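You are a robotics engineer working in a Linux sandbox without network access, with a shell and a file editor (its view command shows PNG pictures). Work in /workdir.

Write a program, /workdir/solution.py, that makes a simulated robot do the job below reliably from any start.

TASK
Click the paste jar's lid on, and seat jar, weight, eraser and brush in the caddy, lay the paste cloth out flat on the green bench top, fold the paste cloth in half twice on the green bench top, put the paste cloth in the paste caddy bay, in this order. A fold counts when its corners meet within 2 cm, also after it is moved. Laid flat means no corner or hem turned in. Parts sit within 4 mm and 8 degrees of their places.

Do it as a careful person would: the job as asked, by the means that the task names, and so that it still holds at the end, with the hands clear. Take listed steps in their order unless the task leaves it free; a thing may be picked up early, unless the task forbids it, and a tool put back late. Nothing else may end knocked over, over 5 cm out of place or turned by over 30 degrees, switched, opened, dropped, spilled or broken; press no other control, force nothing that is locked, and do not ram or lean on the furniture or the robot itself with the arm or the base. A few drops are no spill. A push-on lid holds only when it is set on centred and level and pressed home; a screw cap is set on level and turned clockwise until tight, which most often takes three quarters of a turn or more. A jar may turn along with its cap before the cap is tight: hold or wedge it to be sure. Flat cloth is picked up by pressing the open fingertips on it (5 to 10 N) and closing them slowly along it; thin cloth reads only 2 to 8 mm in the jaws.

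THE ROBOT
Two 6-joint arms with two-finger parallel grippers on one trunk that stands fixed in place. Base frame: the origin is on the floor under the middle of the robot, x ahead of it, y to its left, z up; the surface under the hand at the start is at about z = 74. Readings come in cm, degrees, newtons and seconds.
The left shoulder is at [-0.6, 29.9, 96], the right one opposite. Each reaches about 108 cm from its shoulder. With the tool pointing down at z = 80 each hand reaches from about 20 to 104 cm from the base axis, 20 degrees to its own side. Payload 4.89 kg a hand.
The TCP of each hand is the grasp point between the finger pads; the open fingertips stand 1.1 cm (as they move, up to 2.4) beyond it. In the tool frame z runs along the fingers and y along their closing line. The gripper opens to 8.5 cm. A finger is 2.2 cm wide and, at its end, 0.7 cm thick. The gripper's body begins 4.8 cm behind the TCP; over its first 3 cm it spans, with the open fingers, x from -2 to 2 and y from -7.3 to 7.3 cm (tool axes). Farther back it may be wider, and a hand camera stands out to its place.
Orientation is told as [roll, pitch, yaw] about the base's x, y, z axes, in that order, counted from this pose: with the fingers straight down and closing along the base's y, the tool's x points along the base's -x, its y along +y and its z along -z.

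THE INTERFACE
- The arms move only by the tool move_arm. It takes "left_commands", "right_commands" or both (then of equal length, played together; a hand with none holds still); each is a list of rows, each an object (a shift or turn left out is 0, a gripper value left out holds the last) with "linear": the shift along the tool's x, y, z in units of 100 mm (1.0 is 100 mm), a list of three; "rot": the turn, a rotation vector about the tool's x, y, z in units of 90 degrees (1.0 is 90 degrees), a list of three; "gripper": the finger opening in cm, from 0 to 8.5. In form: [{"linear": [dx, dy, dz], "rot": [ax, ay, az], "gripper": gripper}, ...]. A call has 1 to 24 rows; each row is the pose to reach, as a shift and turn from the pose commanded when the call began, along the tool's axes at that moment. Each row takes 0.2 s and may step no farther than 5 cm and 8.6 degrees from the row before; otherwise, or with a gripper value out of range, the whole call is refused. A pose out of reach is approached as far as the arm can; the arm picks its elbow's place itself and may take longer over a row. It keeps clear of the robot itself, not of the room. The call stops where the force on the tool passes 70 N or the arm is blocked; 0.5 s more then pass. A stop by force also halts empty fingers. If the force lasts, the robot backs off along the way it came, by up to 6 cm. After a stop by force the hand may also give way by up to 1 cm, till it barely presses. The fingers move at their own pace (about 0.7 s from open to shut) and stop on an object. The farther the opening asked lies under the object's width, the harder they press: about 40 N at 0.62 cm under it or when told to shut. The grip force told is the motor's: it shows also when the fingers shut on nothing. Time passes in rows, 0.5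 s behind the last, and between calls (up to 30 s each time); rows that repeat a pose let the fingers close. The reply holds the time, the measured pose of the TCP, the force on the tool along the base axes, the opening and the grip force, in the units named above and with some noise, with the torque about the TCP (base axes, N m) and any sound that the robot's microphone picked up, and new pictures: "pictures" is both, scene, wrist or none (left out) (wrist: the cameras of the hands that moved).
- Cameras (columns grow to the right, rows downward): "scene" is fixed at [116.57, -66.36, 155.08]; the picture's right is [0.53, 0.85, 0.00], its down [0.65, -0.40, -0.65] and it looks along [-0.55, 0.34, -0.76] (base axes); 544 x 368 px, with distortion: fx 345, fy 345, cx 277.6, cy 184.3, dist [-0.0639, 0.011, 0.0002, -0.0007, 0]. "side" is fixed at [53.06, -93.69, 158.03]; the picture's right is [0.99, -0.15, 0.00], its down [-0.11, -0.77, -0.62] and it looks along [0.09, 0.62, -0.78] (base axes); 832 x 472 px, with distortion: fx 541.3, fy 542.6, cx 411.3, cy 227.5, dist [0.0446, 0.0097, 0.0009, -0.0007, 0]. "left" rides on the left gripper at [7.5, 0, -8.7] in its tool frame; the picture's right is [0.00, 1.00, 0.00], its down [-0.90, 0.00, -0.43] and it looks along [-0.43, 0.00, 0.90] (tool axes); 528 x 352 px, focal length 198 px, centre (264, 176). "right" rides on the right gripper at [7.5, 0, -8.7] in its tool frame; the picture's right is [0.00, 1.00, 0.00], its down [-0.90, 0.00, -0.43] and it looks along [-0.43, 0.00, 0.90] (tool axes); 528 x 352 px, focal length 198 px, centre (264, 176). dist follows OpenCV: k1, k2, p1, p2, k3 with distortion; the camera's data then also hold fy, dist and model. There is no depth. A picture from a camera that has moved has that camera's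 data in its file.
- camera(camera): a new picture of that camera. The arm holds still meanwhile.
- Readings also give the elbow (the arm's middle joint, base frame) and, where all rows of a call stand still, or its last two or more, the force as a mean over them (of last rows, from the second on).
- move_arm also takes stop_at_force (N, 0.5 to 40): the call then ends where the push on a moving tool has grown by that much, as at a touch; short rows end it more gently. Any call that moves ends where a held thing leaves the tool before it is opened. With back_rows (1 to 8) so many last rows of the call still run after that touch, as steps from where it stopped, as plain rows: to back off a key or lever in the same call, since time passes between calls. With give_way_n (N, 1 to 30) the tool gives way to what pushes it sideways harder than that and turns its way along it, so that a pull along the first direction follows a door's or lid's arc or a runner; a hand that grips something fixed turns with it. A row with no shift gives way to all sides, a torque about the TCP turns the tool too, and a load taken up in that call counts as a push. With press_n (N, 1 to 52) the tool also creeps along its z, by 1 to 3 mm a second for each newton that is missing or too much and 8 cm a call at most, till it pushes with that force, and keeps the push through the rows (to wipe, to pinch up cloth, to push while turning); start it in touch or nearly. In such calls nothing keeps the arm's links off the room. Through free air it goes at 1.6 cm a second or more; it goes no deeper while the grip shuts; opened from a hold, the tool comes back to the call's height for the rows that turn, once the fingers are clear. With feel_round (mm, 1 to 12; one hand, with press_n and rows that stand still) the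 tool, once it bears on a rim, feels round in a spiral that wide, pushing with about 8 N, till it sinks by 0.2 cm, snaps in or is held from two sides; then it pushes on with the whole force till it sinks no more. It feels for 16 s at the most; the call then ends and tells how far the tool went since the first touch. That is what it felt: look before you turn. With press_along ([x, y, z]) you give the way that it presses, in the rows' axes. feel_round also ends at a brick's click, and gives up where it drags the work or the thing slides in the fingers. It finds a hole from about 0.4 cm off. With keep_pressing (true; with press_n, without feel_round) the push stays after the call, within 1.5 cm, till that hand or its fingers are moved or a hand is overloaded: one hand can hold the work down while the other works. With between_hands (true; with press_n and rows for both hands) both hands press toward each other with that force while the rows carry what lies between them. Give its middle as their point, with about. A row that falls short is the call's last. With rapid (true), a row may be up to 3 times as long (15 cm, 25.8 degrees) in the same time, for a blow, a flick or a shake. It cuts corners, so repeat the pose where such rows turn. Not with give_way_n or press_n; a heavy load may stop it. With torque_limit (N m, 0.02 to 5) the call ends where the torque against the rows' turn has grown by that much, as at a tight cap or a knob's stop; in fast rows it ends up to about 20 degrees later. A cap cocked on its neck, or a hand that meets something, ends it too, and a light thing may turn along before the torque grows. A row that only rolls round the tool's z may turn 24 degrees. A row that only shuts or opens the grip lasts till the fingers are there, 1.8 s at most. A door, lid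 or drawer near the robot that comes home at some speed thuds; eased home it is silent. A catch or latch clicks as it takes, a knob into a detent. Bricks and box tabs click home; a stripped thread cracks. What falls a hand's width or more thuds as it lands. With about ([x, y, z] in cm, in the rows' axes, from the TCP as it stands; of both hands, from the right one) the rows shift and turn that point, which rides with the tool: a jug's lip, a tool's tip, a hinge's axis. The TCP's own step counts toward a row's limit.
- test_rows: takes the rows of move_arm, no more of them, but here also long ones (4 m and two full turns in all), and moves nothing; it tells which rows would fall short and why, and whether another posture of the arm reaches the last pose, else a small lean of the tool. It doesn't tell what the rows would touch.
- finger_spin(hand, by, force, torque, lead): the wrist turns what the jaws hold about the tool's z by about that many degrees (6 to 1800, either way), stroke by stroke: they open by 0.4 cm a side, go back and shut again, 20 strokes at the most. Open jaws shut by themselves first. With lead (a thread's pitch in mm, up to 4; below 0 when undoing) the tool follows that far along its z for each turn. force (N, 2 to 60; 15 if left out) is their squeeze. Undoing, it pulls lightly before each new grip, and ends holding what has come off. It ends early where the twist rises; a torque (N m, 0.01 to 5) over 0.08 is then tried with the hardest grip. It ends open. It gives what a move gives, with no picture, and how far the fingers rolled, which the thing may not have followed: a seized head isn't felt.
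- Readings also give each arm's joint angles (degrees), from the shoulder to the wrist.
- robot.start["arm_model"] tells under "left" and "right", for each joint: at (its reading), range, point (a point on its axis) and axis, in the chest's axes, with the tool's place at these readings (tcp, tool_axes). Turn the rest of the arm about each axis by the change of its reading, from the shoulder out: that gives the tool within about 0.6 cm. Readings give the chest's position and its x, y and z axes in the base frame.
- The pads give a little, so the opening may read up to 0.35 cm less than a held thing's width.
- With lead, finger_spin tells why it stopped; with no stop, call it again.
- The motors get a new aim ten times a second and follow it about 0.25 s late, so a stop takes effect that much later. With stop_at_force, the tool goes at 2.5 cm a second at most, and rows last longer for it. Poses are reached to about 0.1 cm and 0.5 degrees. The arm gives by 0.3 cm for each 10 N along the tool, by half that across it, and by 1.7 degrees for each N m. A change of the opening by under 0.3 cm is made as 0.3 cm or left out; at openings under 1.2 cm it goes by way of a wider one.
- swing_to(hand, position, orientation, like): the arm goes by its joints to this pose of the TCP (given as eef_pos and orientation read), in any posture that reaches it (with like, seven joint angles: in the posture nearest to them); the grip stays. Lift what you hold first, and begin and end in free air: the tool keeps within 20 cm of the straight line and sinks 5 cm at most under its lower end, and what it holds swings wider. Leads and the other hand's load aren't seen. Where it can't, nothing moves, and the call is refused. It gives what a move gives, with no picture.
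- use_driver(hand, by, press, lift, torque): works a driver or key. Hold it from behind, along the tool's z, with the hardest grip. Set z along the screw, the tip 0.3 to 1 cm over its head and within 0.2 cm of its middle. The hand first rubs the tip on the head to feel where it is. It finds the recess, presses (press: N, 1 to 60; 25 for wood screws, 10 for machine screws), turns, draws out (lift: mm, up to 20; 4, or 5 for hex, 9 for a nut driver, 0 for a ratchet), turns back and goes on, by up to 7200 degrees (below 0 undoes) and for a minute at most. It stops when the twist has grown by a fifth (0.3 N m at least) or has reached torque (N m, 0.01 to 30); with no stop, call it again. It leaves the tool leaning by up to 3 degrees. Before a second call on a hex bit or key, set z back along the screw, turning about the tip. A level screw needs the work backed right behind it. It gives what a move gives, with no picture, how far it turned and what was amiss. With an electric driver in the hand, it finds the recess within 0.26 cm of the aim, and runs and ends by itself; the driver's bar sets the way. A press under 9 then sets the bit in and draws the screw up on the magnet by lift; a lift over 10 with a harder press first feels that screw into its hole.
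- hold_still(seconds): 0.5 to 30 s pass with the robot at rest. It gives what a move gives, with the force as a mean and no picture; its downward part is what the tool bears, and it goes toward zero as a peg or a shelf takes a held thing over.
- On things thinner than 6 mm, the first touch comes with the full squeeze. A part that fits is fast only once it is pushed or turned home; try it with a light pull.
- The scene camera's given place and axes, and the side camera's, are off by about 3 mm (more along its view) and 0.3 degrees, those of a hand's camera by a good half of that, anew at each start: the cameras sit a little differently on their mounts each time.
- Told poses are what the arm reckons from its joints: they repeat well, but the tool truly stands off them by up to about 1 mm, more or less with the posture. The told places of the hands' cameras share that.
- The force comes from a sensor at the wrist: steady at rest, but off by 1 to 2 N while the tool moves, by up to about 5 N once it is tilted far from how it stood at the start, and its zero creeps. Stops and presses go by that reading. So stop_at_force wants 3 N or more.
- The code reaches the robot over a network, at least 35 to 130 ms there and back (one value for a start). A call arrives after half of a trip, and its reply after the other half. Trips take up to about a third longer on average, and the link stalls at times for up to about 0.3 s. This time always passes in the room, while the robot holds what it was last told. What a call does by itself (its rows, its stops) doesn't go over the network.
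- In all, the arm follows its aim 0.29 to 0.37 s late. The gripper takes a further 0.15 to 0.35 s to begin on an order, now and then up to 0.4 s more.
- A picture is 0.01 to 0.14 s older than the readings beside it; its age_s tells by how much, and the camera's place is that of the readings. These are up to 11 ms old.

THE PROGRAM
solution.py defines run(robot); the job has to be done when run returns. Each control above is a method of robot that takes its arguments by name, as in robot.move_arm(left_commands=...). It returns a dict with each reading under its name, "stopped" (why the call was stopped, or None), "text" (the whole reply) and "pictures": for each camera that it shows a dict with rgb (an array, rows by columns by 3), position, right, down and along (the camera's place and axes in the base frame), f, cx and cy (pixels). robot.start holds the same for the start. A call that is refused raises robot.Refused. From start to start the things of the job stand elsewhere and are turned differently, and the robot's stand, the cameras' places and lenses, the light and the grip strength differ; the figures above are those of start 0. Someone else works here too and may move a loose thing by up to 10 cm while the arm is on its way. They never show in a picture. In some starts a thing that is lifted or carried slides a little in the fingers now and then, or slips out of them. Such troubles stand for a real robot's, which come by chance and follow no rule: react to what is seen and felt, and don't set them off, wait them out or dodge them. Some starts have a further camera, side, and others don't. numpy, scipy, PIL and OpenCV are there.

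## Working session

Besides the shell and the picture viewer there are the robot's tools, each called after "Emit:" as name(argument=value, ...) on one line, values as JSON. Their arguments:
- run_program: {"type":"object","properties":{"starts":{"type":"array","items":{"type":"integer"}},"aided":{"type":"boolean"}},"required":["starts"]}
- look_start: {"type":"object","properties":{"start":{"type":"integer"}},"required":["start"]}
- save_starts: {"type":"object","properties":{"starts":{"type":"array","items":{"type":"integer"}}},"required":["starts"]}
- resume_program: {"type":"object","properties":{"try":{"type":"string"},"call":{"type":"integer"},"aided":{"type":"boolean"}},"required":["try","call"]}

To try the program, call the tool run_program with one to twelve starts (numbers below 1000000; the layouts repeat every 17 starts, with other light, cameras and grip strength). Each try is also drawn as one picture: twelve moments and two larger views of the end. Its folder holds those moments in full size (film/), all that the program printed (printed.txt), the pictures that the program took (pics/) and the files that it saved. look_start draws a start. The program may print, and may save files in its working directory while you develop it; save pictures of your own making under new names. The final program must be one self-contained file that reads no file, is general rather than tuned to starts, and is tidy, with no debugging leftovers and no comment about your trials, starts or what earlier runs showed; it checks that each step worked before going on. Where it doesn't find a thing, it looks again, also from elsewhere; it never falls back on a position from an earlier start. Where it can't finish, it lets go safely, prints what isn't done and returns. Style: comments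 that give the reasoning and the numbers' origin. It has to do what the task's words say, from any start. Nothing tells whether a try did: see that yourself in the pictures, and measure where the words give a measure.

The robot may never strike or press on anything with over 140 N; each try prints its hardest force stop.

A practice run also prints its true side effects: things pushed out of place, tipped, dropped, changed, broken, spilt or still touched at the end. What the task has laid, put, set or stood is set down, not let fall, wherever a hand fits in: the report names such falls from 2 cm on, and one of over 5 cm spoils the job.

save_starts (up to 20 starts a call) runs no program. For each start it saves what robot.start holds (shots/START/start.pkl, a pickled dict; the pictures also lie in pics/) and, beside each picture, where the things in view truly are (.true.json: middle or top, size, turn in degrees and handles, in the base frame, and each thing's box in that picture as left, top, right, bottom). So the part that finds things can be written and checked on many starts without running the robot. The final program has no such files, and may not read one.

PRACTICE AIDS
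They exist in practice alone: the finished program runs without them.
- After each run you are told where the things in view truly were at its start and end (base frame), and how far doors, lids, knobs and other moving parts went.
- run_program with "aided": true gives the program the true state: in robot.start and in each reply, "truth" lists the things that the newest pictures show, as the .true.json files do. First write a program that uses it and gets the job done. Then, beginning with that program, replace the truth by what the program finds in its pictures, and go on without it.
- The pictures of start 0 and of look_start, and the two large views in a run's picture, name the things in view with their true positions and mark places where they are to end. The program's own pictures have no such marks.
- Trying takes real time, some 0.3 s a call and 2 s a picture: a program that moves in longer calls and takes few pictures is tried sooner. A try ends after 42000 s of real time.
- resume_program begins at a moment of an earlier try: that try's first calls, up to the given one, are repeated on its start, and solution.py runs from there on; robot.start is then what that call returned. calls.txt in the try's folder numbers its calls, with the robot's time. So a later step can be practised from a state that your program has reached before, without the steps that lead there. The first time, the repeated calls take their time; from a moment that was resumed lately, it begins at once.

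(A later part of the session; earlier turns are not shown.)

```bash
cd /workdir; cat dev/src/e_cloth.py
```

```text
# ---------------------------------------------------------------- the cloth

SIDE = 25.0         # the cloth's edge, measured
OVERHANG = 1.8      # enough for the pads; from about 2.2 cm on a hem droops
INSET = 2.0         # from the bench's edge to a hem that is to lie well on the top
MARGIN = 1.5        # from a corner to the middle of the 2.2 cm wide finger
SLANT = 60          # of the fingers from the vertical, so that one of them gets under a hem
TUG = 0.55          # how far the lower finger takes a hem along as it is drawn out
ROLLS = {"right": 90, "left": -90}      # these put each hand's camera on its outer side


def straight_side(outline, outward, within=30, rounded=0.7):
    """The ends, anticlockwise, of the longest straight side that faces about this bearing. Its
    corners may be rounded off by so much."""
    def rim(facing, depth=0.7):
        out = outline @ unit(facing)
        return outline[out > out.max() - depth]

    facing = max(np.arange(outward - within, outward + within + 0.1), key=lambda a: len(rim(a)) - np.std(rim(a) @ unit(a)))
    out, along = turned(rim(facing), -facing).T
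    ends = np.percentile(rim(facing, rounded) @ unit(facing + 90), [0, 100])
    return turned(np.stack([np.polyval(np.polyfit(along, out, 1), ends), ends], -1), facing)


def length(side):
    return norm(side[1] - side[0])


def lacking(outline):
    """How far the outline stays, at the worst, inside the flat cloth's square that fits it best."""
    points = np.float32(outline)
    centre, _, angle = cv2.minAreaRect(points)
    corners = [centre + turned([SIDE / 2, SIDE / 2], angle + a) for a in range(0, 360, 90)]
    rim = [a + s * (b - a) for a, b in zip(corners, np.roll(corners, 1, 0)) for s in np.arange(0, 1, 0.1)]
    return -min(cv2.pointPolygonTest(points, tuple(p), True) for p in rim)


def extent(outline):
    """The shorter and the longer side of the smallest oblong around an outline."""
    return np.sort(cv2.minAreaRect(np.float32(outline))[1])


def slanted(tip, aim, roll, slant=SLANT):
    """The pose with shut fingertips at tip, pointing along the bearing aim. At a roll of 90 or
    -90 the jaws close in an upright plane."""
    axes = tool(aim + roll, slant * unit(aim))
    return tip - tip_length(0) * axes[:, 2], axes


def at_edge(y, aim):
    """Where the fingertips go to take an overhang at y: the pads' nearer corner just short of
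    the bench, their middle at the cloth's height."""
    return at([-1.1 * abs(unit(aim)[1]), y + unit(aim)[1]], BENCH + 0.3)


class ClothWork:
    """Flattening, folding and stowing. A hem is slid out over the bench's front edge and taken
    with one finger under it and one on top: unlike a pinch, that leaves no ridge and keeps the
    layers as they lie. The right hand does all that needs only one."""

    def __init__(self, rig):
        self.rig = rig
        self.caddy = self.tray = self.tray_home = None
        self.place = None               # where the cloth is expected
        self.y = None                   # the middle of the stretch of bench that is worked on
        self.aims, self.tips = {}, {}   # of the hands that hold a hem, as they took it

    # -- seeing

    def outline(self, around, distance=36, height=0.2, boxed=False):
        """The cloth's outline, from a picture taken over it and mapped at the height of its rim.
        It is sought along the bench if it isn't where it is expected."""
        self.rig.park("left")
        for place in np.array([around, (14, -35), (32, -35), (14, -65), (14, -5), (32, -5)], float):
            for _ in range(3):
                shot = self.rig.look("right", at(place, BENCH), distance, tool(0))
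                plan = Plan(shot, (max(-6, place[0] - 24), place[1] - 30), place + [20, 30], BENCH + height)
                mask = cloth_mask(plan, boxed)
                if mask.sum() < 50 * plan.scale ** 2:
                    break
                outline = plan.outline(mask)
                middle = (outline.min(0) + outline.max(0)) / 2
                if norm(middle - place) < 6:
                    return outline
                place = middle.clip((5, -80), (45, 5))
        raise Trouble("the cloth was not found")

    def lower_corner(self, hand):
        """The corner of the lying half and the hem beside it, seen past the fingers that hold
        the other half. The picture's blur takes 0.15 cm off a corner."""
        outward = np.array([-1, 1 if hand == "left" else -1])
        expected = np.array([4.5, self.y + outward[1] * SIDE / 2])
        plan = Plan(self.rig.picture(hand), expected - [6, 7], expected + [8, 7], BENCH + 0.2)
        mask = cloth_mask(plan)
        if mask.any():
            outline = plan.outline(mask)
            return outline[np.argmax(outline @ outward)] + 0.15 * outward, straight_side(outline, 180, 15)

    # -- the tray

    def shift_tray(self, to_x, cloth):
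        """Takes the tray by its front wall, as far from the cloth as can be, and slides it."""
        rig = self.rig
        spots = [self.tray[:2] + turned([-9.85, y], self.tray[3]) for y in (7.5, 0, -7.5)]
        spot = max(spots, key=lambda spot: min(5, -cv2.pointPolygonTest(np.float32(cloth), tuple(spot), True)))
        shift = np.array([to_x - self.tray[0], 0, 0])
        hand = "right"
        yaw = rig.facing(hand, spot, self.tray[3] + 90)
        rig.travel(hand, *rig.level_jaws(hand, at(spot, BENCH + 2.6), yaw, 2.5), 84, grip=2.5)
        rig.shift(hand, [0, 0, -1.7], step=1, stop_at_force=6)
        rig.grip(hand, 0)
        rig.st(hand,'tray')  #D
        if 0.1 < rig.width(hand) < 0.8:
            rig.shift(hand, shift, step=2)
        rig.grip(hand, 2.5)
        rig.rise(hand, 7)

    def measure_tray(self, near):
        for distance, yaw in ((36, 0), (30, 40), (30, -40)):
            shot = self.rig.look("right", at(near, BENCH), distance, tool(yaw))
            pose, share = fit(shot, TRAY, np.array([*near[:2], BENCH, 0]), 8, 12, rows=1000)
            self.rig.err('tray',pose,share)  #D
            if share > 0.35:
                self.tray = pose
                return
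        raise Trouble("the tray was not found")

    def move_tray(self, to_x, cloth):
        for _ in range(4):
            if abs(self.tray[0] - to_x) < 1:
                return
            self.shift_tray(to_x, cloth)
            self.measure_tray([(self.tray[0] + to_x) / 2, self.tray[1]])
        raise Trouble("the tray does not move")

    def make_room(self, caddy):
        """The spread cloth needs 28 cm from the edge. Beside the tray there is that much; where
        the left hand doesn't get there, the tray is pushed back and the place before it is used."""
        rig, self.caddy = self.rig, caddy
        rig.tag='tray'  #D
        cloth = self.outline(caddy[:2] + [0, -35], 36, 0.6, boxed=True)
        self.measure_tray(cloth.mean(0))
        if self.tray_home is None:
            self.tray_home = self.tray
        self.y = self.tray_home[1] - 11.3 - SIDE / 2 - 2.5
        if rig.stretch("left", *slanted(at([24, self.y + SIDE / 2], BENCH + 25), 0, ROLLS["left"])) > rig.SPAN:
            self.y = caddy[1] - 20.7 - SIDE / 2 - 2
            self.move_tray(40.5, cloth)
        self.place = self.tray[:2]
        log('station',round(self.y,1))  #D

    def return_tray(self):
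        if self.tray_home is not None and self.tray is not self.tray_home:
            self.rig.park("left")
            self.measure_tray(self.tray)
            self.move_tray(self.tray_home[0], self.caddy[None, :2])

    # -- opening the heap

    def pinches(self, outline):
        """Places and closing lines for a pinch, the best first: 4 cm in from what looks like a
        corner, else in the heap's middle. The jaws must not come down on or astride a wall."""
        walls = np.concatenate([placed(TRAY, self.tray), placed(BAY_WALL, self.caddy)])[:, :2]
        corners = sorted(corners_of(outline), key=lambda corner: corner[0] + 0.02 * corner[1][0])
        options = [(point + 4 * unit(diagonal - 18), diagonal - 18) for _, point, diagonal in corners]
        options += [(outline.mean(0), line_of) for line_of in (90, 45, 0)]
        return [(place, line_of) for place, line_of in options if place[0] > 3 and
                (np.abs(turned(walls - place, -line_of)) - [3.3, 1.2]).max(1).min() > 0]

    def pinch(self, place, line_of):
        """Presses the tips, 5 cm apart, on the cloth and shuts them. Returns the hand and its
        yaw, or None where it got nothing."""
        rig = self.rig
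        options = []
        for hand in OTHER:
            for yaw in (line_of + 90, line_of - 90):
                pose = rig.level_jaws(hand, at(place, BENCH + 3), yaw, 5)
                hung = rig.reaching(hand, at([-7, self.y], 112), yaw - line_of - 40)
                rolls = abs(rig.roll(hand, *pose)), abs(rig.roll(hand, *hung))
                lean = norm(yaw_and_lean(pose[1])[1])
                if max(rolls) < 168 and rig.stretch(hand, *pose) < rig.SPAN:
                    options.append((lean + 0.03 * sum(rolls), hand, yaw, pose))
        if not options:
            return None
        _, hand, yaw, pose = min(options, key=lambda option: option[0])
        rig.park(OTHER[hand])
        rig.travel(hand, *pose, 85, grip=5)
        rig.shift(hand, [0, 0, -3.5], step=1, stop_at_force=4)
        rig.press(hand, 8, 2, gripper=0)
        rig.rise(hand, 3)
        rig.st(hand,'pinch %s'%place.round(1))  #D
        if rig.width(hand) > 0.1:
            return hand, yaw
        rig.grip(hand, 5)

    def drag(self, outline, choice):
        """Hangs the cloth from a corner, out beyond the edge, and draws it up over the edge, which
        combs it open. It hangs 40 degrees askew so that one hem after the other is drawn straight."""
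        rig, pinches = self.rig, self.pinches(outline)
        if not pinches:
            raise Trouble("no place to pinch the cloth")
        place, line_of = pinches[choice % len(pinches)]
        pinched = self.pinch(place, line_of)
        if pinched:
            hand, yaw = pinched
            askew, y = yaw - line_of - 40, self.y - 1
            rig.go(hand, rig.reaching(hand, at(place, 95), yaw), rig.reaching(hand, at(place - [6, 0], 112), yaw),
                   rig.reaching(hand, at([-7, y], 112), askew))
            rig.cam(hand,'hang'); rig.cl('  hang')  #D
            rig.go(hand, *[rig.reaching(hand, at([x, y], BENCH + up), askew) for x, up in ((-7, 5), (2, 4), (24, 3.8))], step=3)
            rig.grip(hand, 3)
            rig.rise(hand, 5)
        return bool(pinched)

    # -- sliding

    def slide(self, side, depth, x, y, askew=0):
        """Presses the open fingertips on the cloth, depth behind a side, and leads that side to
        face the robot, its nearer end at x and its middle at y. The pads hold the cloth better
        than the bench does, and it follows their turn by 95 percent. In a wide turn it swings
        out over the edge, to keep its far corners off what stands behind."""
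        rig, along = self.rig, bearing(side[1] - side[0])
        turn = wrap(askew - 90 - along) / 0.95
        place = side.mean(0) + depth * unit(along + 90)
        to = np.array([x + length(side) / 2 * abs(unit(askew)[1]), y]) + depth * unit(askew)
        via = (place + to) / 2 - [7 * unit(turn)[1] ** 4, 0]
        yaw = rig.facing("right", place, along + 90 + turn / 2) - turn / 2
        rig.travel("right", at(place, BENCH + 4), tool(yaw), BENCH + 9, grip=8.5)
        rig.shift("right", [0, 0, -3.8], step=1, stop_at_force=3.5)
        height = rig.pose("right")[0][2]
        rig.go("right", (at(via, height), tool(yaw + turn / 2)), (at(to, height), tool(yaw + turn)), step=1.2, turn=4, press_n=4)
        rig.rise("right", 6)

    def bring_out(self, side, y, depth, askew=0):
        """Slides a side out over the edge, and returns the outline and the side as they then lie.
        Turned askew, only one end stands out. A drooping hem looks shorter from above than it is,
        so the last slide always starts from on the bench, where the hem can be measured."""
        whole = length(side)
        for _ in range(6):
            ready = side[:, 0].min() > 0.2 and abs(wrap(bearing(side[1] - side[0]) + 90 - askew)) < 20
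            self.slide(side, depth, -OVERHANG if ready else 1.5, y, askew)
            self.rig.tag='out'  #D
            outline = self.outline([1.2 * depth, y], 36 if depth > 7 else 28)
            side = straight_side(outline, 180 + askew, 20, 2)
            self.rig.cl('out %s %s'%(ready,side.round(1).tolist()))  #D
            if length(side) < 0.7 * whole:
                break
            ends = side[:, 0] if askew == 0 else side[:, 0].min()
            if ready and np.abs(ends + OVERHANG).max() < 0.7:
                return outline, side
        raise Trouble("the cloth does not slide as it should")

    # -- holding a hem

    def bite(self, ys, rolls):
        """Shuts each hand on the overhang at its y. Thin cloth reads 0.15 cm, empty jaws 0."""
        rig, poses = self.rig, {}
        self.tips = {hand: at_edge(y, self.aims[hand]) for hand, y in ys.items()}
        for hand, tip in self.tips.items():
            point, axes = poses[hand] = slanted(tip, self.aims[hand], rolls[hand])
            rig.travel(hand, point - at(4 * unit(self.aims[hand]), 0), axes, BENCH + 12, grip=6)
        rig.move({hand: [pose] for hand, pose in poses.items()}, step=2)
        rig.grip(ys, 0)
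        log('bite',[(h[0],self.aims[h],rig.load(h)[0].round().tolist(),rig.width(h)) for h in ys])  #D
        if min(rig.width(hand) for hand in ys) < 0.1:
            self.let_go()
            raise Trouble("the hem was missed")

    def let_go(self):
        """Opens a little, and draws the lower finger out from under the cloth."""
        rig = self.rig
        rig.grip(self.aims, 1.6)
        rig.move({hand: [(rig.pose(hand)[0] + at(-back * unit(aim), up), None) for back, up in ((3.5, 0.3), (4, 6))]
                  for hand, aim in self.aims.items()}, step=1.5)

    def held_at(self, x, height, y=None, turn=0):
        """The poses that bring the middle between the two hands' fingertips to x, y and height."""
        middle = np.mean(list(self.tips.values()), 0)[:2]
        to = np.array([x, middle[1] if y is None else y])
        return {hand: slanted(at(to + turned(tip[:2] - middle, turn), BENCH + height), self.aims[hand], ROLLS[hand])
                for hand, tip in self.tips.items()}

    def paths(self, profile, **place):
        return {hand: [self.held_at(x, height, **place)[hand] for x, height in profile] for hand in OTHER}

    def take_hem(self, side):
        """Takes a side by both ends. Where the right shoulder stands close, the hands point askew
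        to keep the wrists off the robot and off each other: the least aims that do are used."""
        rig = self.rig
        outline, side = self.bring_out(side, self.y, 9.5)
        out = outline[outline[:, 0] < -0.7, 1]
        ys = {"right": out.min() + MARGIN, "left": out.max() - MARGIN}
        for margin, right in itertools.product((1.5, 0), range(0, -60, -5)):
            for left in (0.5 * right, right, right - 10):
                self.aims = {"right": right, "left": left}
                self.tips = {hand: at_edge(y, self.aims[hand]) for hand, y in ys.items()}
                way = [(-6, 12), (-8, 3), (-3.5, -margin), (0, -margin), (10, 10), (-5, 26), (-5, 15)]
                if rig.gap(self.held_at(0, 0)) > 12.5 and rig.stretch("right", *self.held_at(-5, 10)["right"]) > 15:
                    if all(rig.can(self.paths(way, y=side[:, 1].mean() + aside)) for aside in (0, margin)):
                        self.bite(ys, ROLLS)
                        return side
                    log('  aims',margin,self.aims,rig.why[:160])  #D
        raise Trouble("the two hands cannot get at the hem")

    # -- the steps

    def relay(self, side):
        """Hangs the cloth from one side and trails it down a shallow ramp toward the robot, so
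        that the lower hem grazes the bench instead of rolling under. The ramp starts at 23.7 cm,
        just over the hanging length."""
        rig = self.rig
        self.take_hem(side)
        far = next(x for x in np.arange(25, 0, -0.5)
                   if all(rig.stretch(hand, *pose) < rig.SPAN for hand, pose in self.held_at(x, 25).items()))
        log('far',far)  #D
        rig.move(self.paths([(1, 4), (9, 16), (far, 26)]), step=4)
        rig.move(self.paths([(far, 23.7), (far - 6, 21), (far - 10, 18.3), (far - 17, 11), (min(1, far - 22), 4), (-4, 1)]), step=1.7)
        self.let_go()

    def pull_in(self, outline):
        """Draws a cloth that hangs over the edge wholly onto the bench. It is led by its far hem,
        as it buckles where it is pushed. What stands behind begins at 28.5 cm."""
        (near, right), (far, left) = outline.min(0), outline.max(0)
        to = np.clip(far + INSET - near, SIDE + INSET + 0.5, 28.3)
        self.slide(np.array([[far, left], [far, right]]), -4.5, to, self.y)

    def flatten(self):
        """Opens the cloth until its outline is the full square, well inside the bench top, and
        returns its front side. A heap is combed over the edge; that leaves it to chance whether
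        the flaps open, so it is done as often as need be. Once it is mostly open, it is hung from
        its best side and laid anew."""
        rig, misses, pulls = self.rig, 0, 0
        for _ in range(40):
            rig.tag='laid'  #D
            boxed = self.place[0] > 25
            outline = self.outline(self.place, 36, 0.6 if boxed else 0.2, boxed)
            self.place, area = outline.mean(0), cv2.contourArea(np.float32(outline)) / SIDE ** 2
            sides = [straight_side(outline, facing, 22) for facing in (180, -135, 135, -90, 90)]
            side = max(zip(sides, (0, 0, 0, 1, 1)), key=lambda pair: min(length(pair[0]), SIDE - 1.5) - pair[1])[0]
            inside = outline[:, 0].min() > 1.1
            rig.cl('LAID area %.2f lack %.1f sides %s'%(area,lacking(outline),[round(length(s),1) for s in sides]))  #D
            if area < 0.65 or length(side) < 17:
                misses, pulls = 0 if self.drag(outline, misses // 2) else misses + 1, 0
            elif inside and lacking(outline) < 1:
                return side
            elif pulls and not inside:
                self.pull_in(outline)
                pulls -= 1
            else:
                self.relay(side)
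                pulls = 3
            if not misses:
                self.place = np.array([13, self.y])
        raise Trouble("the cloth does not come flat")

    def lay_half(self):
        """Lifts the held cloth clear, lets it hang before the edge and draws half of it up onto
        the bench. Returns the middle and the turn of the hem that then lies there."""
        rig = self.rig
        for _ in range(3):
            rig.move(self.paths([(2, 8), (-2, 17), (-4.5, 26), (-4.5, 19)]), step=3.5)
            rig.move(self.paths([(7, 18), (16, 14), (17.5, 10.5), (13, 7)]), step=1.7)
            for stop in ((10, 5.3), (7.5, 4.2)):
                rig.move(self.paths([stop]), step=1.7)
                rig.tag='half'  #D
                left, right = self.lower_corner("left"), self.lower_corner("right")
                rig.cl('half %s'%[c and (c[0].round(1).tolist(),round(bearing(c[1][0]-c[1][1])-90)) for c in (left,right)])  #D
                if left and right:
                    # The left finger hides most of its end; the right end must point at that corner.
                    hem = left[0] - right[0]
                    if abs(norm(hem) - SIDE) < 1.2 and abs(wrap(bearing(hem) - bearing(right[1][0] - right[1][1]))) < 8:
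                        return right[0] + hem / 2, bearing(hem) - 90
        raise Trouble("the lower half does not lie straight")

    def fold_under(self, side):
        """The first fold: the held hem comes back over the lower one, so that the cloth needn't
        turn over in the fingers."""
        rig = self.rig
        hem = self.take_hem(side)
        in_hand = np.mean(list(self.tips.values()), 0)[:2] - hem.mean(0)
        slope = wrap(bearing(hem[0] - hem[1]) - 90)
        middle, turn = self.lay_half()
        x, y = middle + in_hand + TUG * unit(np.mean(list(self.aims.values())))
        rig.move(self.paths([(x + 1.5, 2.6), (x, 1.7)], y=y, turn=turn - slope), step=1)
        rig.note('down')  #D
        self.let_go()
        rig.tag='fold1'  #D
        outline = self.outline([10, self.y], 30, 0.8)
        rig.cl('FOLD1 %s'%extent(outline).round(1))  #D
        if np.any(np.abs(extent(outline) - [SIDE / 2 + 0.6, SIDE + 1]) > [1, 1.3]):
            raise Trouble("the first fold is out of true")
        return outline

    def rolling(self, left, right):
        """A hand's way from the strip's right end over to its left. It rolls by half a
        turn with the cloth; the bend takes up 1.1 cm, so it goes that much farther."""
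        along = (left - right) / norm(left - right)
        aim = bearing(along) - 90
        start = at_edge(right[1] + MARGIN, aim)[:2]
        end = start + (2 * ((left + right) / 2 - start) @ along + 1.1) * along + TUG * unit(aim)
        return aim, [slanted(at(start + share * (end - start), BENCH + height), aim, roll) for share, height, roll in (
            (0, 0.3, -90), (0.03, 3, -80), (0.25, 7.5, -45), (0.5, 9.5, 0), (0.7, 7.5, 45), (0.87, 4.3, 78), (1, 2.1, 90))]

    def roller(self, askew):
        """The hand that can do the second fold, and the y at which it can."""
        for y in np.arange(self.y, -5, 4):
            right = np.array([-OVERHANG, y - SIDE / 2])
            aim, way = self.rolling(right + SIDE * unit(90 + askew), right)
            back = way[0][0] - at(6 * unit(aim), 0) - [0, 3, 0]
            for hand in sorted(OTHER, key=lambda hand: abs(self.rig.heading(hand, *way[3]))):
                self.rig.park(OTHER[hand])
                if self.rig.can({hand: [(back + [0, 0, 10], way[0][1]), (back, way[0][1]), *way]}):
                    return hand, y
                log('  strip',hand,y,self.rig.why[:200])  #D
        raise Trouble("neither hand can do the second fold")

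    def fold_over(self, outline):
        """The second fold: the two right corners are taken and rolled over onto the left ones.
        The strip lies 15 degrees askew, so that only they overhang."""
        rig, askew = self.rig, -15
        hand, y = self.roller(askew)
        left, right = self.bring_out(straight_side(outline, 180, rounded=2), y, 5.5, askew)[1]
        aim, way = self.rolling(left, right)
        self.aims = {hand: aim}
        rig.park(OTHER[hand])
        self.bite({hand: right[1] + MARGIN}, {hand: -90})
        rig.go(hand, *way[1:], step=1.4)
        rig.cam(hand,'arcend'); rig.cl('arcend')  #D
        self.let_go()
        rig.tag='fold2'  #D
        outline = self.outline([9, y + 6], 26, 0.8)
        rig.report('FOLD2 %s'%extent(outline).round(1))  #D
        if extent(outline)[1] > SIDE / 2 + 2.3:
            raise Trouble("the second fold is out of true")
        return outline

    def stow(self, outline):
        """The packet is taken where its four corners lie, so that they cannot part, and trailed
        into the bay from its far side, 0.8 cm over the bench."""
        rig, bay, askew = self.rig, self.caddy[:2], 15
        side = straight_side(outline, 170, 35, 2)
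        stack = self.bring_out(side, side[:, 1].mean(), 5, askew)[1][0]
        rig.report('OVER %s'%stack.round(1))  #D
        hand = rig.nearer(bay)
        rig.park(OTHER[hand])
        self.aims = {hand: askew}
        self.bite({hand: stack[1] - MARGIN}, ROLLS)

        def way(origin, aim, steps):
            return [slanted(at(origin + x * unit(aim), BENCH + height), aim, ROLLS[hand], slant) for x, height, slant in steps]

        over_bay = bay + [-0.7, 3.8]
        rig.go(hand, *way(self.tips[hand][:2], askew, [(1, 4, 55), (5, 12, 45), (10, 20, 40)]), step=2)
        rig.go(hand, rig.within_reach(hand, *way(over_bay, 0, [(6, 20, 40)])[0]), step=3.5)
        rig.go(hand, *way(over_bay, 0, [(6, 13.8, 40), (3, 10.8, 40), (-2, 5.8, 40), (-3.5, 3, 40)]), step=1.5)
        rig.grip(hand, 2.2)
        point = rig.pose(hand)[0]
        rig.go(hand, (point + [-2.5, 0, 1], None), (point + [-3, 0, 7], None), step=1.5)
        self.place = bay
        rig.tag='bay'  #D
        plan = Plan(rig.look(hand, at(bay, BENCH), 30), bay - [24, 14], bay + 14, BENCH + 1.8)
        mask = cloth_mask(plan, boxed=True)
        rig.report('BAY %s'%([extent(plan.outline(mask)).round(1),(plan.outline(mask).mean(0)-bay).round(1)] if mask.any() else None))  #D
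        if not mask.any() or np.abs(plan.outline(mask).mean(0) - bay).max() > 4 or extent(plan.outline(mask))[1] > SIDE / 2 + 4:
            raise Trouble("the cloth does not lie folded in the bay")

    def put_down(self):
        """Lays whatever is still held on the bench, and takes both hands away."""
        rig = self.rig
        holding = {hand: rig.pose(hand) for hand in OTHER if 0.1 < rig.width(hand) < 1.3}
        if holding:
            middle = np.mean([point for point, _ in holding.values()], 0)
            stops = [at(middle, max(middle[2], 90)), at([15, self.y], max(middle[2], 90)), at([8, self.y], BENCH + 7)]
            rig.move({hand: [rig.within_reach(hand, point + stop - middle, axes) for stop in stops]
                      for hand, (point, axes) in holding.items()}, step=3)
        rig.grip(OTHER, 3)
        rig.rise([hand for hand in OTHER if rig.pose(hand)[0][2] < 88] or "right", 8)
        rig.park("left")

    def fold_and_stow(self):
        self.stow(self.fold_over(self.fold_under(self.flatten())))
```

```bash
cd /workdir; cat dev/src/a_geom.py dev/src/b_rig.py dev/src/c_view.py
```

```text
import itertools
from dataclasses import dataclass
from typing import Callable

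import cv2
import numpy as np
from scipy import ndimage
from scipy.optimize import least_squares
from scipy.spatial.transform import Rotation
from scipy.stats import siegelslopes

# ---------------------------------------------------------------- geometry

DOWN = np.diag([-1.0, 1.0, -1.0])   # tool axes at orientation [0, 0, 0], from the interface


def wrap(a, period=360):
    return (a + period / 2) % period - period / 2


def bearing(v):
    return float(np.degrees(np.arctan2(v[1], v[0])))


def unit(a):
    return np.array([np.cos(np.radians(a)), np.sin(np.radians(a))])


def norm(v):
    return float(np.linalg.norm(v))


def at(xy, z):
    return np.array([xy[0], xy[1], z], float)


def spin(a):
    return Rotation.from_euler("z", a, degrees=True).as_matrix()


def turned(xy, a):
    return np.asarray(xy, float) @ spin(a)[:2, :2].T


def tool(yaw, lean=(0.0, 0.0)):
    """Tool axes. The jaws close along yaw + 90 and the camera sits at yaw + 180; lean is a
    level vector, in degrees, that tells where the fingers point off the vertical."""
    tip = Rotation.from_rotvec([lean[1], -lean[0], 0.0], degrees=True).as_matrix()
    return tip @ spin(yaw) @ DOWN


def yaw_and_lean(axes):
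    z = axes[:, 2]
    off = norm(z[:2])
    lean = z[:2] / max(off, 1e-9) * np.degrees(np.arctan2(off, -z[2]))
    upright = (tool(0, lean) @ DOWN).T @ axes
    return bearing(-upright[:, 0]), lean


def tip_length(opening):
    """How far the fingertips stand beyond the TCP: the jaws swing on links (felt on the bench)."""
    return float(np.interp(opening, [0, 3, 5, 7, 8.5], [2.4, 2.35, 2.15, 1.7, 1.1]))


# ---------------------------------------------------------------- the arms

OTHER = {"left": "right", "right": "left"}


class Trouble(Exception):
    """A step that could not be done; the message says which."""


class Rig:
    """The robot, commanded by absolute poses (TCP, tool axes) in a frame of the caller's choice."""

    # Lengths from robot.start["arm_model"]: TCP to wrist, the wrist's two offsets, and the
    # 81.7 cm of upper arm plus forearm, less a margin that keeps the elbow from locking.
    HAND, SIDE_OFFSET, WRIST_OFFSET, SPAN = 24.2, 13.4, 10.0, 80.3
    # The caddy stands at the bench's window end, and the window's handles stand out at the
    # height of a wrist. 16 cm left of the bay, a joint 12 cm thick is still 5 cm short of them.
    WINDOW = 16

    def __init__(self, robot):
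        self.robot = robot
        self.last = dict(robot.start)
        self.origin, self.axes = np.zeros(3), np.eye(3)
        self.camera_errors = {}
        self.snapped = False

    def reframe(self, origin, turn):
        """Shifts and turns the frame that all poses and pictures are told in."""
        self.origin, self.axes = self.origin + self.axes @ at(origin, 0), self.axes @ spin(turn)

    def local(self, point):
        return (np.asarray(point, float) - self.origin) @ self.axes

    def shoulder(self, hand):
        in_chest = np.array(self.robot.start["arm_model"][hand]["point"][0])
        return self.local(self.robot.start["chest position"] + in_chest @ self.robot.start["chest axes"])

    def pose(self, hand):
        turn = Rotation.from_euler("xyz", self.last[hand + "_orientation"], degrees=True)
        return self.local(self.last[hand + "_eef_pos"]), self.axes.T @ turn.as_matrix() @ DOWN

    def width(self, hand):
        return self.last[hand + "_grip_width"]

    def load(self, hand):
        """Force (N) and torque (N cm) on the tool."""
        return np.array([self.last[hand + "_contact_force"], 100 * np.array(self.last[hand + "_torque"])]) @ self.axes

    def call(self, control, **arguments):
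        try:
            reply = getattr(self.robot, control)(**arguments)
        except self.robot.Refused as refusal:
            raise Trouble(f"a move was refused ({refusal})") from refusal
        self.last.update(reply)
        self.snapped |= "snap" in reply["text"]
        return reply

    # -- reach

    def heading(self, hand, point, axes=DOWN):
        """Bearing of the arm's plane, which passes the wrist on the outer side."""
        wrist = point - self.HAND * axes[:, 2] - self.shoulder(hand)
        aside = np.degrees(np.arcsin(min(1.0, self.SIDE_OFFSET / norm(wrist[:2]))))
        return bearing(wrist) + (aside if hand == "left" else -aside)

    def wrist(self, hand, point, axes):
        """The three wrist joints, from the hand toward the forearm."""
        left = at(unit(self.heading(hand, point, axes) + 90), 0)
        link = np.cross(axes[:, 2], left)
        last = point - self.HAND * axes[:, 2]
        middle = last - self.WRIST_OFFSET * link / norm(link)
        return last, middle, middle + self.SIDE_OFFSET * left * (1 if hand == "left" else -1)

    def stretch(self, hand, point, axes):
        """The distance that upper arm and forearm must span for this pose."""
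        return norm(self.wrist(hand, point, axes)[2] - self.shoulder(hand))

    def window_excess(self, hand, point, axes):
        return max(0, max(joint[1] for joint in self.wrist(hand, point, axes)) - self.WINDOW)

    def roll(self, hand, point, axes):
        """The last joint's angle; it stops at 175 degrees either way."""
        return wrap(yaw_and_lean(axes)[0] - self.heading(hand, point, axes))

    def nearer(self, place):
        return min(OTHER, key=lambda hand: norm(self.shoulder(hand)[:2] - place[:2]))

    def gap(self, poses):
        """The least distance between the middle lines of the two hands and wrists."""
        lines = []
        for hand, (point, axes) in poses.items():
            joints = [point + axes @ [4, 0, -8.7], point - 4.8 * axes[:, 2], *self.wrist(hand, point, axes)]
            lines.append(np.concatenate([np.linspace(a, b, 8) for a, b in zip(joints, joints[1:])]))
        return np.linalg.norm(lines[0][:, None] - lines[1], axis=-1).min()

    def outward(self, hand, point):
        return bearing(np.asarray(point)[:2] - self.shoulder(hand)[:2])

    def level_jaws(self, hand, tip, yaw, opening):
        """A pose with the fingertips at tip. It leans for reach only about the closing line, so
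        that both tips stay equally low. 1.1 cm is half a finger's width."""
        way = unit(yaw) * np.sign(unit(yaw) @ unit(self.outward(hand, tip)))
        for size in range(0, 46, 2):
            axes = tool(yaw, size * way)
            point = tip - tip_length(opening) * axes[:, 2] + [0, 0, 1.1 * abs(axes[2, 0])]
            if self.stretch(hand, point, axes) < self.SPAN:
                break
        return point, axes

    def reaching(self, hand, target, yaw, lean=(0, 0), offset=(0, 0, 0)):
        """The pose that brings the point offset of the tool to target. It leans further where
        the arm would run out of reach or come near the window."""
        lean = np.array(lean, float)
        for _ in range(25):
            axes = tool(yaw, lean)
            point = target - axes @ offset
            if self.stretch(hand, point, axes) > self.SPAN:
                lean += 2 * unit(self.outward(hand, target))
            elif self.window_excess(hand, point, axes):
                lean += [0, 2]
            else:
                break
        return point, axes

    def facing(self, hand, point, line):
        """Of the two yaws along this line, the one with the camera on the robot's side."""
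        ahead = self.heading(hand, at(point, 80))
        return ahead + wrap(line - ahead, 180)

    # -- motion

    def _yaw_change(self, hand, start, end):
        """The way round that doesn't pass the last joint's stop."""
        return self.roll(hand, *end) - self.roll(hand, *start) + wrap(self.heading(hand, *end) - self.heading(hand, *start))

    def _leg(self, hand, start, end, count):
        """Poses from start to end. A turn on the way may swing the wrist out of reach, though
        both ends are within it; the way is then bent toward the shoulder."""
        (yaw, lean), (_, end_lean) = yaw_and_lean(start[1]), yaw_and_lean(end[1])
        swing = self._yaw_change(hand, start, end)
        beyond = max(0.7, self.stretch(hand, *start) - self.SPAN, self.stretch(hand, *end) - self.SPAN)
        return [self.within_reach(hand, start[0] + s * (end[0] - start[0]), tool(yaw + s * swing, lean + s * (end_lean - lean)), beyond)
                for s in np.arange(1, count) / count] + [end]

    def _sample(self, paths, step, turn):
        """Cuts the hands' ways into equally many poses, about step and turn apart at the most."""
        poses = {hand: [self.pose(hand)] for hand in paths}
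        for goals in zip(*paths.values()):
            legs, count = {}, 1
            for hand, (point, axes) in zip(paths, goals):
                start = poses[hand][-1]
                legs[hand] = start, (np.asarray(point, float), start[1] if axes is None else axes)
                tip = norm(yaw_and_lean(legs[hand][1][1])[1] - yaw_and_lean(start[1])[1])
                way = [start[0]] + [point for point, _ in self._leg(hand, *legs[hand], 8)]
                far = 8 * np.linalg.norm(np.diff(way, axis=0), axis=1).max()
                count = max(count, int(np.ceil(max(far / step, (abs(self._yaw_change(hand, *legs[hand])) + tip) / turn))))
            for hand in paths:
                poses[hand] += self._leg(hand, *legs[hand], count)
        return {hand: way[1:] for hand, way in poses.items()}

    def _rows(self, hand, poses, grip=None):
        here, frame = self.pose(hand)
        return [{"linear": ((point - here) @ frame / 10).tolist(),
                 "rot": (Rotation.from_matrix(frame.T @ axes).as_rotvec(degrees=True) / 90).tolist(),
                 **({} if grip is None else {"gripper": float(grip)})} for point, axes in poses]

    def can(self, paths):
        """Whether the robot finds these paths within its joints' range and clear of itself."""
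        rows = {hand + "_commands": self._rows(hand, poses) for hand, poses in self._sample(paths, 100, 50).items()}
        verdict = self.robot.test_rows(**rows)["text"]
        self.why = verdict  #D
        return "fall short" not in verdict

    def move(self, paths, step=4.2, turn=7.5, grip=None, **options):
        """Moves each hand of paths through its list of (point, axes or None to keep them). A call
        ends after a quarter turn, as rotation vectors beyond that make steps seem longer."""
        poses = self._sample(paths, step, turn)
        while all(poses.values()):
            rows = {hand: self._rows(hand, way[:24], grip) for hand, way in poses.items()}
            count = min(next((k for k, row in enumerate(own) if norm(row["rot"]) > 1), 24) for own in rows.values())
            reply = self.call("move_arm", **{hand + "_commands": own[:count] for hand, own in rows.items()}, **options)
            if reply["stopped"]:
                if "stop_at_force" in options:
                    break
                raise Trouble(reply["stopped"].split(";")[0])
            for hand, way in poses.items():
                if "short by" in reply["text"] and norm(self.pose(hand)[0] - way[:count][-1][0]) > 1:
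                    raise Trouble(f"the {hand} hand could not get where it was needed")
                del way[:count]
        return reply

    def go(self, hand, *path, **options):
        return self.move({hand: path}, **options)

    def shift(self, hand, by, **options):
        return self.go(hand, (self.pose(hand)[0] + by, None), **options)

    def grip(self, hands, opening, **options):
        """Two rows that stand still, so that the fingers arrive."""
        for hand in [hands] if isinstance(hands, str) else hands:
            options[hand + "_commands"] = [{"gripper": float(opening)}] * 2
        return self.call("move_arm", **options)

    def press(self, hand, force, rows=3, **row):
        """Presses straight down, however the tool leans."""
        return self.call("move_arm", **{hand + "_commands": [row] * rows},
                         press_n=force, press_along=(-self.pose(hand)[1][2]).tolist())

    def travel(self, hand, point, axes, clear, **options):
        """Goes up to the height clear, across, and down to the pose."""
        here, now = self.pose(hand)
        path = [self.within_reach(hand, at(here, clear), now)] if here[2] < clear - 0.5 else []
        if point[2] < clear - 0.5:
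            path.append(self.within_reach(hand, at(point, clear), axes))
        return self.go(hand, *path, (point, axes), **options)

    def within_reach(self, hand, point, axes, beyond=0):
        """The pose, drawn toward the shoulder as far as need be."""
        point = np.array(point, float)
        while self.stretch(hand, point, axes) > self.SPAN + beyond:
            point[:2] -= 0.1 * unit(self.outward(hand, point))
        return point, axes

    def rise(self, hands, by, **options):
        """Up, and back toward the shoulder where the arm would run out of reach."""
        return self.move({hand: [self.within_reach(hand, self.pose(hand)[0] + [0, 0, by], self.pose(hand)[1])]
                          for hand in ([hands] if isinstance(hands, str) else hands)}, **options)

    def park(self, hand):
        """Drawn back and 26 cm up, 25 degrees to the hand's own side of the work."""
        away = self.outward(hand, (12, -50)) + (25 if hand == "left" else -25)
        point = at(self.shoulder(hand)[:2] + 40 * unit(away), 100)
        if norm(point - self.pose(hand)[0]) > 2:
            self.travel(hand, point, tool(self.heading(hand, point)), 92)

    # -- pictures

    def look(self, hand, target, distance, axes=None, grip=8.5):
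        """A picture with the target in the middle of what the fingers leave clear. That is 0.15
        off the tool's z as seen from the camera, which the interface has at [7.5, 0, -8.7]."""
        yaw, lean = (self.outward(hand, target), (0, 0)) if axes is None else yaw_and_lean(axes)
        point, axes = self.reaching(hand, target, yaw, lean, [7.5 - 0.15 * distance, 0, distance - 8.7])
        self.travel(hand, point, axes, 87, grip=grip)
        return self.picture(hand)

    def picture(self, camera):
        """The exposure lags behind a move, so a picture with burnt-out parts is taken once more."""
        shot = dict(self.call("camera", camera=camera)["pictures"][camera])
        if np.mean(shot["rgb"].min(-1) > 215) > 0.03:
            shot = dict(self.call("camera", camera=camera)["pictures"][camera])
        shot["position"] = self.local(shot["position"])
        for axis in ("right", "down", "along"):
            shot[axis] = np.asarray(shot[axis]) @ self.axes
        return remounted(shot, self.camera_errors.get(camera, np.zeros(6)))


# ---------------------------------------------------------------- pictures

BENCH = 74.0    # height of the bench top, from the interface


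def project(shot, points):
    """Pixel columns and rows of points, with OpenCV's lens model where the camera has one."""
    d = np.asarray(points, float) - shot["position"]
    depth = np.maximum(d @ shot["along"], 1e-3)
    x, y = d @ shot["right"] / depth, d @ shot["down"] / depth
    if shot.get("dist") is not None:
        k1, k2, p1, p2, k3 = shot["dist"]
        r = np.minimum(x * x + y * y, 4)
        gain = 1 + r * (k1 + r * (k2 + r * k3))
        x, y = (x * gain + 2 * p1 * x * y + p2 * (r + 2 * x * x),
                y * gain + 2 * p2 * x * y + p1 * (r + 2 * y * y))
    return np.stack([shot["f"] * x + shot["cx"], shot.get("fy", shot["f"]) * y + shot["cy"]], -1)


def on_level(shot, pixels, z):
    """Where the rays through these pixels of a hand's camera meet the level z."""
    x, y = np.moveaxis((pixels - np.array([shot["cx"], shot["cy"]])) / shot["f"], -1, 0)
    rays = shot["along"] + x[..., None] * shot["right"] + y[..., None] * shot["down"]
    return shot["position"][:2] + rays[..., :2] * (z - shot["position"][2]) / np.minimum(rays[..., 2:], -1e-3)


def sample(image, pixels):
    rows = np.moveaxis(pixels[..., ::-1] - 0.5, -1, 0)
    return np.stack([ndimage.map_coordinates(image[..., c], rows, float, 1, "nearest")
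                     for c in range(image.shape[2])], -1)


class Plan:
    """A picture redrawn as a map of the level plane z, within a box of the working frame."""

    def __init__(self, shot, low, high, z=BENCH, scale=5, rows=1000):
        self.low, self.scale = np.array(low, float), scale
        self.x, self.y = np.meshgrid(*[np.arange(a, b, 1 / scale) for a, b in zip(low, high)], indexing="ij")
        pixels = project(shot, np.stack([self.x, self.y, np.full_like(self.x, z)], -1))
        self.seen = np.all((pixels > 1) & (pixels < [shot["rgb"].shape[1] - 1, min(rows, len(shot["rgb"]) - 1)]), -1)
        self.rgb = sample(shot["rgb"], pixels) + 1

    def outline(self, mask):
        rings = cv2.findContours(mask.astype(np.uint8), cv2.RETR_EXTERNAL, cv2.CHAIN_APPROX_NONE)[0]
        return max(rings, key=cv2.contourArea)[:, 0, ::-1] / self.scale + self.low


def tints(rgb):
    """Redness, blueness and brightness as logarithms, so that dim and bright light look alike."""
    log = np.log(rgb)
    return log[..., 0] - log[..., 1], log[..., 2] - log[..., 1], log[..., 1]


def tints_off_bench(rgb, seen=True):
    """The tints less the bench's own, which takes out the camera's colour cast. The bench is
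    the greenest thing in view."""
    red, blue, light = tints(ndimage.gaussian_filter(rgb, (0.8, 0.8, 0)))
    seen = np.broadcast_to(seen, red.shape)
    lit = seen & (light > np.percentile(light[seen], 90) - 0.7)
    green = red + blue
    bench = lit & (red < np.percentile(red[lit & (green < np.percentile(green[lit], 60))], 10) + 0.06)
    return [t - np.median(t[bench]) for t in (red, blue, light)]


def largest(mask):
    labels, count = ndimage.label(mask)
    return ndimage.binary_fill_holes(labels == 1 + np.argmax(np.bincount(labels.ravel(), minlength=2)[1:]))


def burnt_out(plan):
    """Where red and green are both at the sensor's limit, and where blue is too. The limit falls
    off toward a picture's rim, but the colours' ratio stays; sunlit bench is a little greener."""
    smooth = ndimage.gaussian_filter(plan.rgb, (1.3, 1.3, 0))
    share = smooth / np.percentile(smooth[plan.seen], 99.5, 0)
    red, green, blue = np.moveaxis(share, -1, 0)
    burnt = (red > 0.955) & (green > 0.93) & ((red > green - 0.012) | (smooth[..., 0] > 255))
    burnt &= smooth[..., 0] > np.maximum(215, 0.96 * smooth[..., 1])
    return burnt, burnt & (blue > green - 0.012) & (smooth[..., 2] > 0.93 * smooth[..., 1])


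def cloth_mask(plan, boxed=False):
    """The cloth is yellow, or burnt out in sunlight. Sure patches of cloth and of other things
    are grown until they meet at the sharpest edge between them. Beyond the bench's edge only
    light yellow is sure, as the floor may be brown or sunlit; pure white may be the tray."""
    red, blue, light = tints_off_bench(plan.rgb, plan.seen)
    yellow = (red > 0.1) & (blue < -0.2 - 1.6 * np.maximum(red - 0.27, 0)) & (light > np.where(plan.x < 0.5, -0.7, -1.4))
    burnt, white = burnt_out(plan)
    like = (yellow | burnt) & plan.seen
    core = ndimage.binary_erosion(like & (yellow | ~white & (plan.x > 0) & (not boxed)), iterations=3)
    core = ndimage.binary_fill_holes(core & largest(ndimage.binary_dilation(core, iterations=6)))
    if core.sum() < 4 * plan.scale ** 2:
        return core & False
    pale = (red > 0.1) & (light > 0) & (blue < 0.1) & (plan.x > 0)
    seeds = core + 2 * ~ndimage.binary_dilation(like | pale, iterations=3) * ~core
    seeds[ndimage.distance_transform_edt(~core) > 3.3 * plan.scale] = 2
    colours = np.clip(128 + np.stack([500 * red, 150 * blue, 100 * light], -1) - [60, 0, 0], 0, 255)
    grown = cv2.watershed(colours.astype(np.uint8), seeds.astype(np.int32))
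    return largest(ndimage.binary_opening(grown != 2) & ndimage.binary_dilation(grown == 1))


def corners_of(outline, arm=4.5):
    """Places where an outline turns like a corner of the cloth: two straight hems at a right
    angle. Each comes as (flaw, point, bearing of the diagonal), the likeliest first."""
    way = np.append(0, np.cumsum(np.linalg.norm(np.diff(outline, axis=0), axis=1)))
    ring = np.stack([np.interp(np.arange(0, way[-1], 0.25), way, c) for c in outline.T], -1)
    steps, found = np.arange(3, round(4 * arm)), []
    for k, point in enumerate(ring):
        hems = [ring.take(k + way * steps, 0, mode="wrap") for way in (1, -1)]
        fits = [np.linalg.svd(hem - hem.mean(0), full_matrices=False) for hem in hems]
        a, b = (fit[2][0] * np.sign(fit[2][0] @ (hem[-1] - hem[0])) for fit, hem in zip(fits, hems))
        angle = wrap(bearing(b) - bearing(a))
        if 55 < abs(angle) < 125:
            corner = hems[0].mean(0) + a * np.linalg.solve(np.stack([a, -b], 1), hems[1].mean(0) - hems[0].mean(0))[0]
            inside = cv2.pointPolygonTest(np.float32(ring), tuple(corner + 2 * (a + b)), False) > 0
            flaw = sum(fit[1][1] for fit in fits) + abs(abs(angle) - 90) / 25 + norm(corner - point)
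            found += [(flaw, corner, bearing(a + b))] * inside
    best = []
    for corner in sorted(found, key=lambda corner: corner[0]):
        best += [corner] * all(norm(corner[1] - other[1]) > 3 for other in best)
    return best
```

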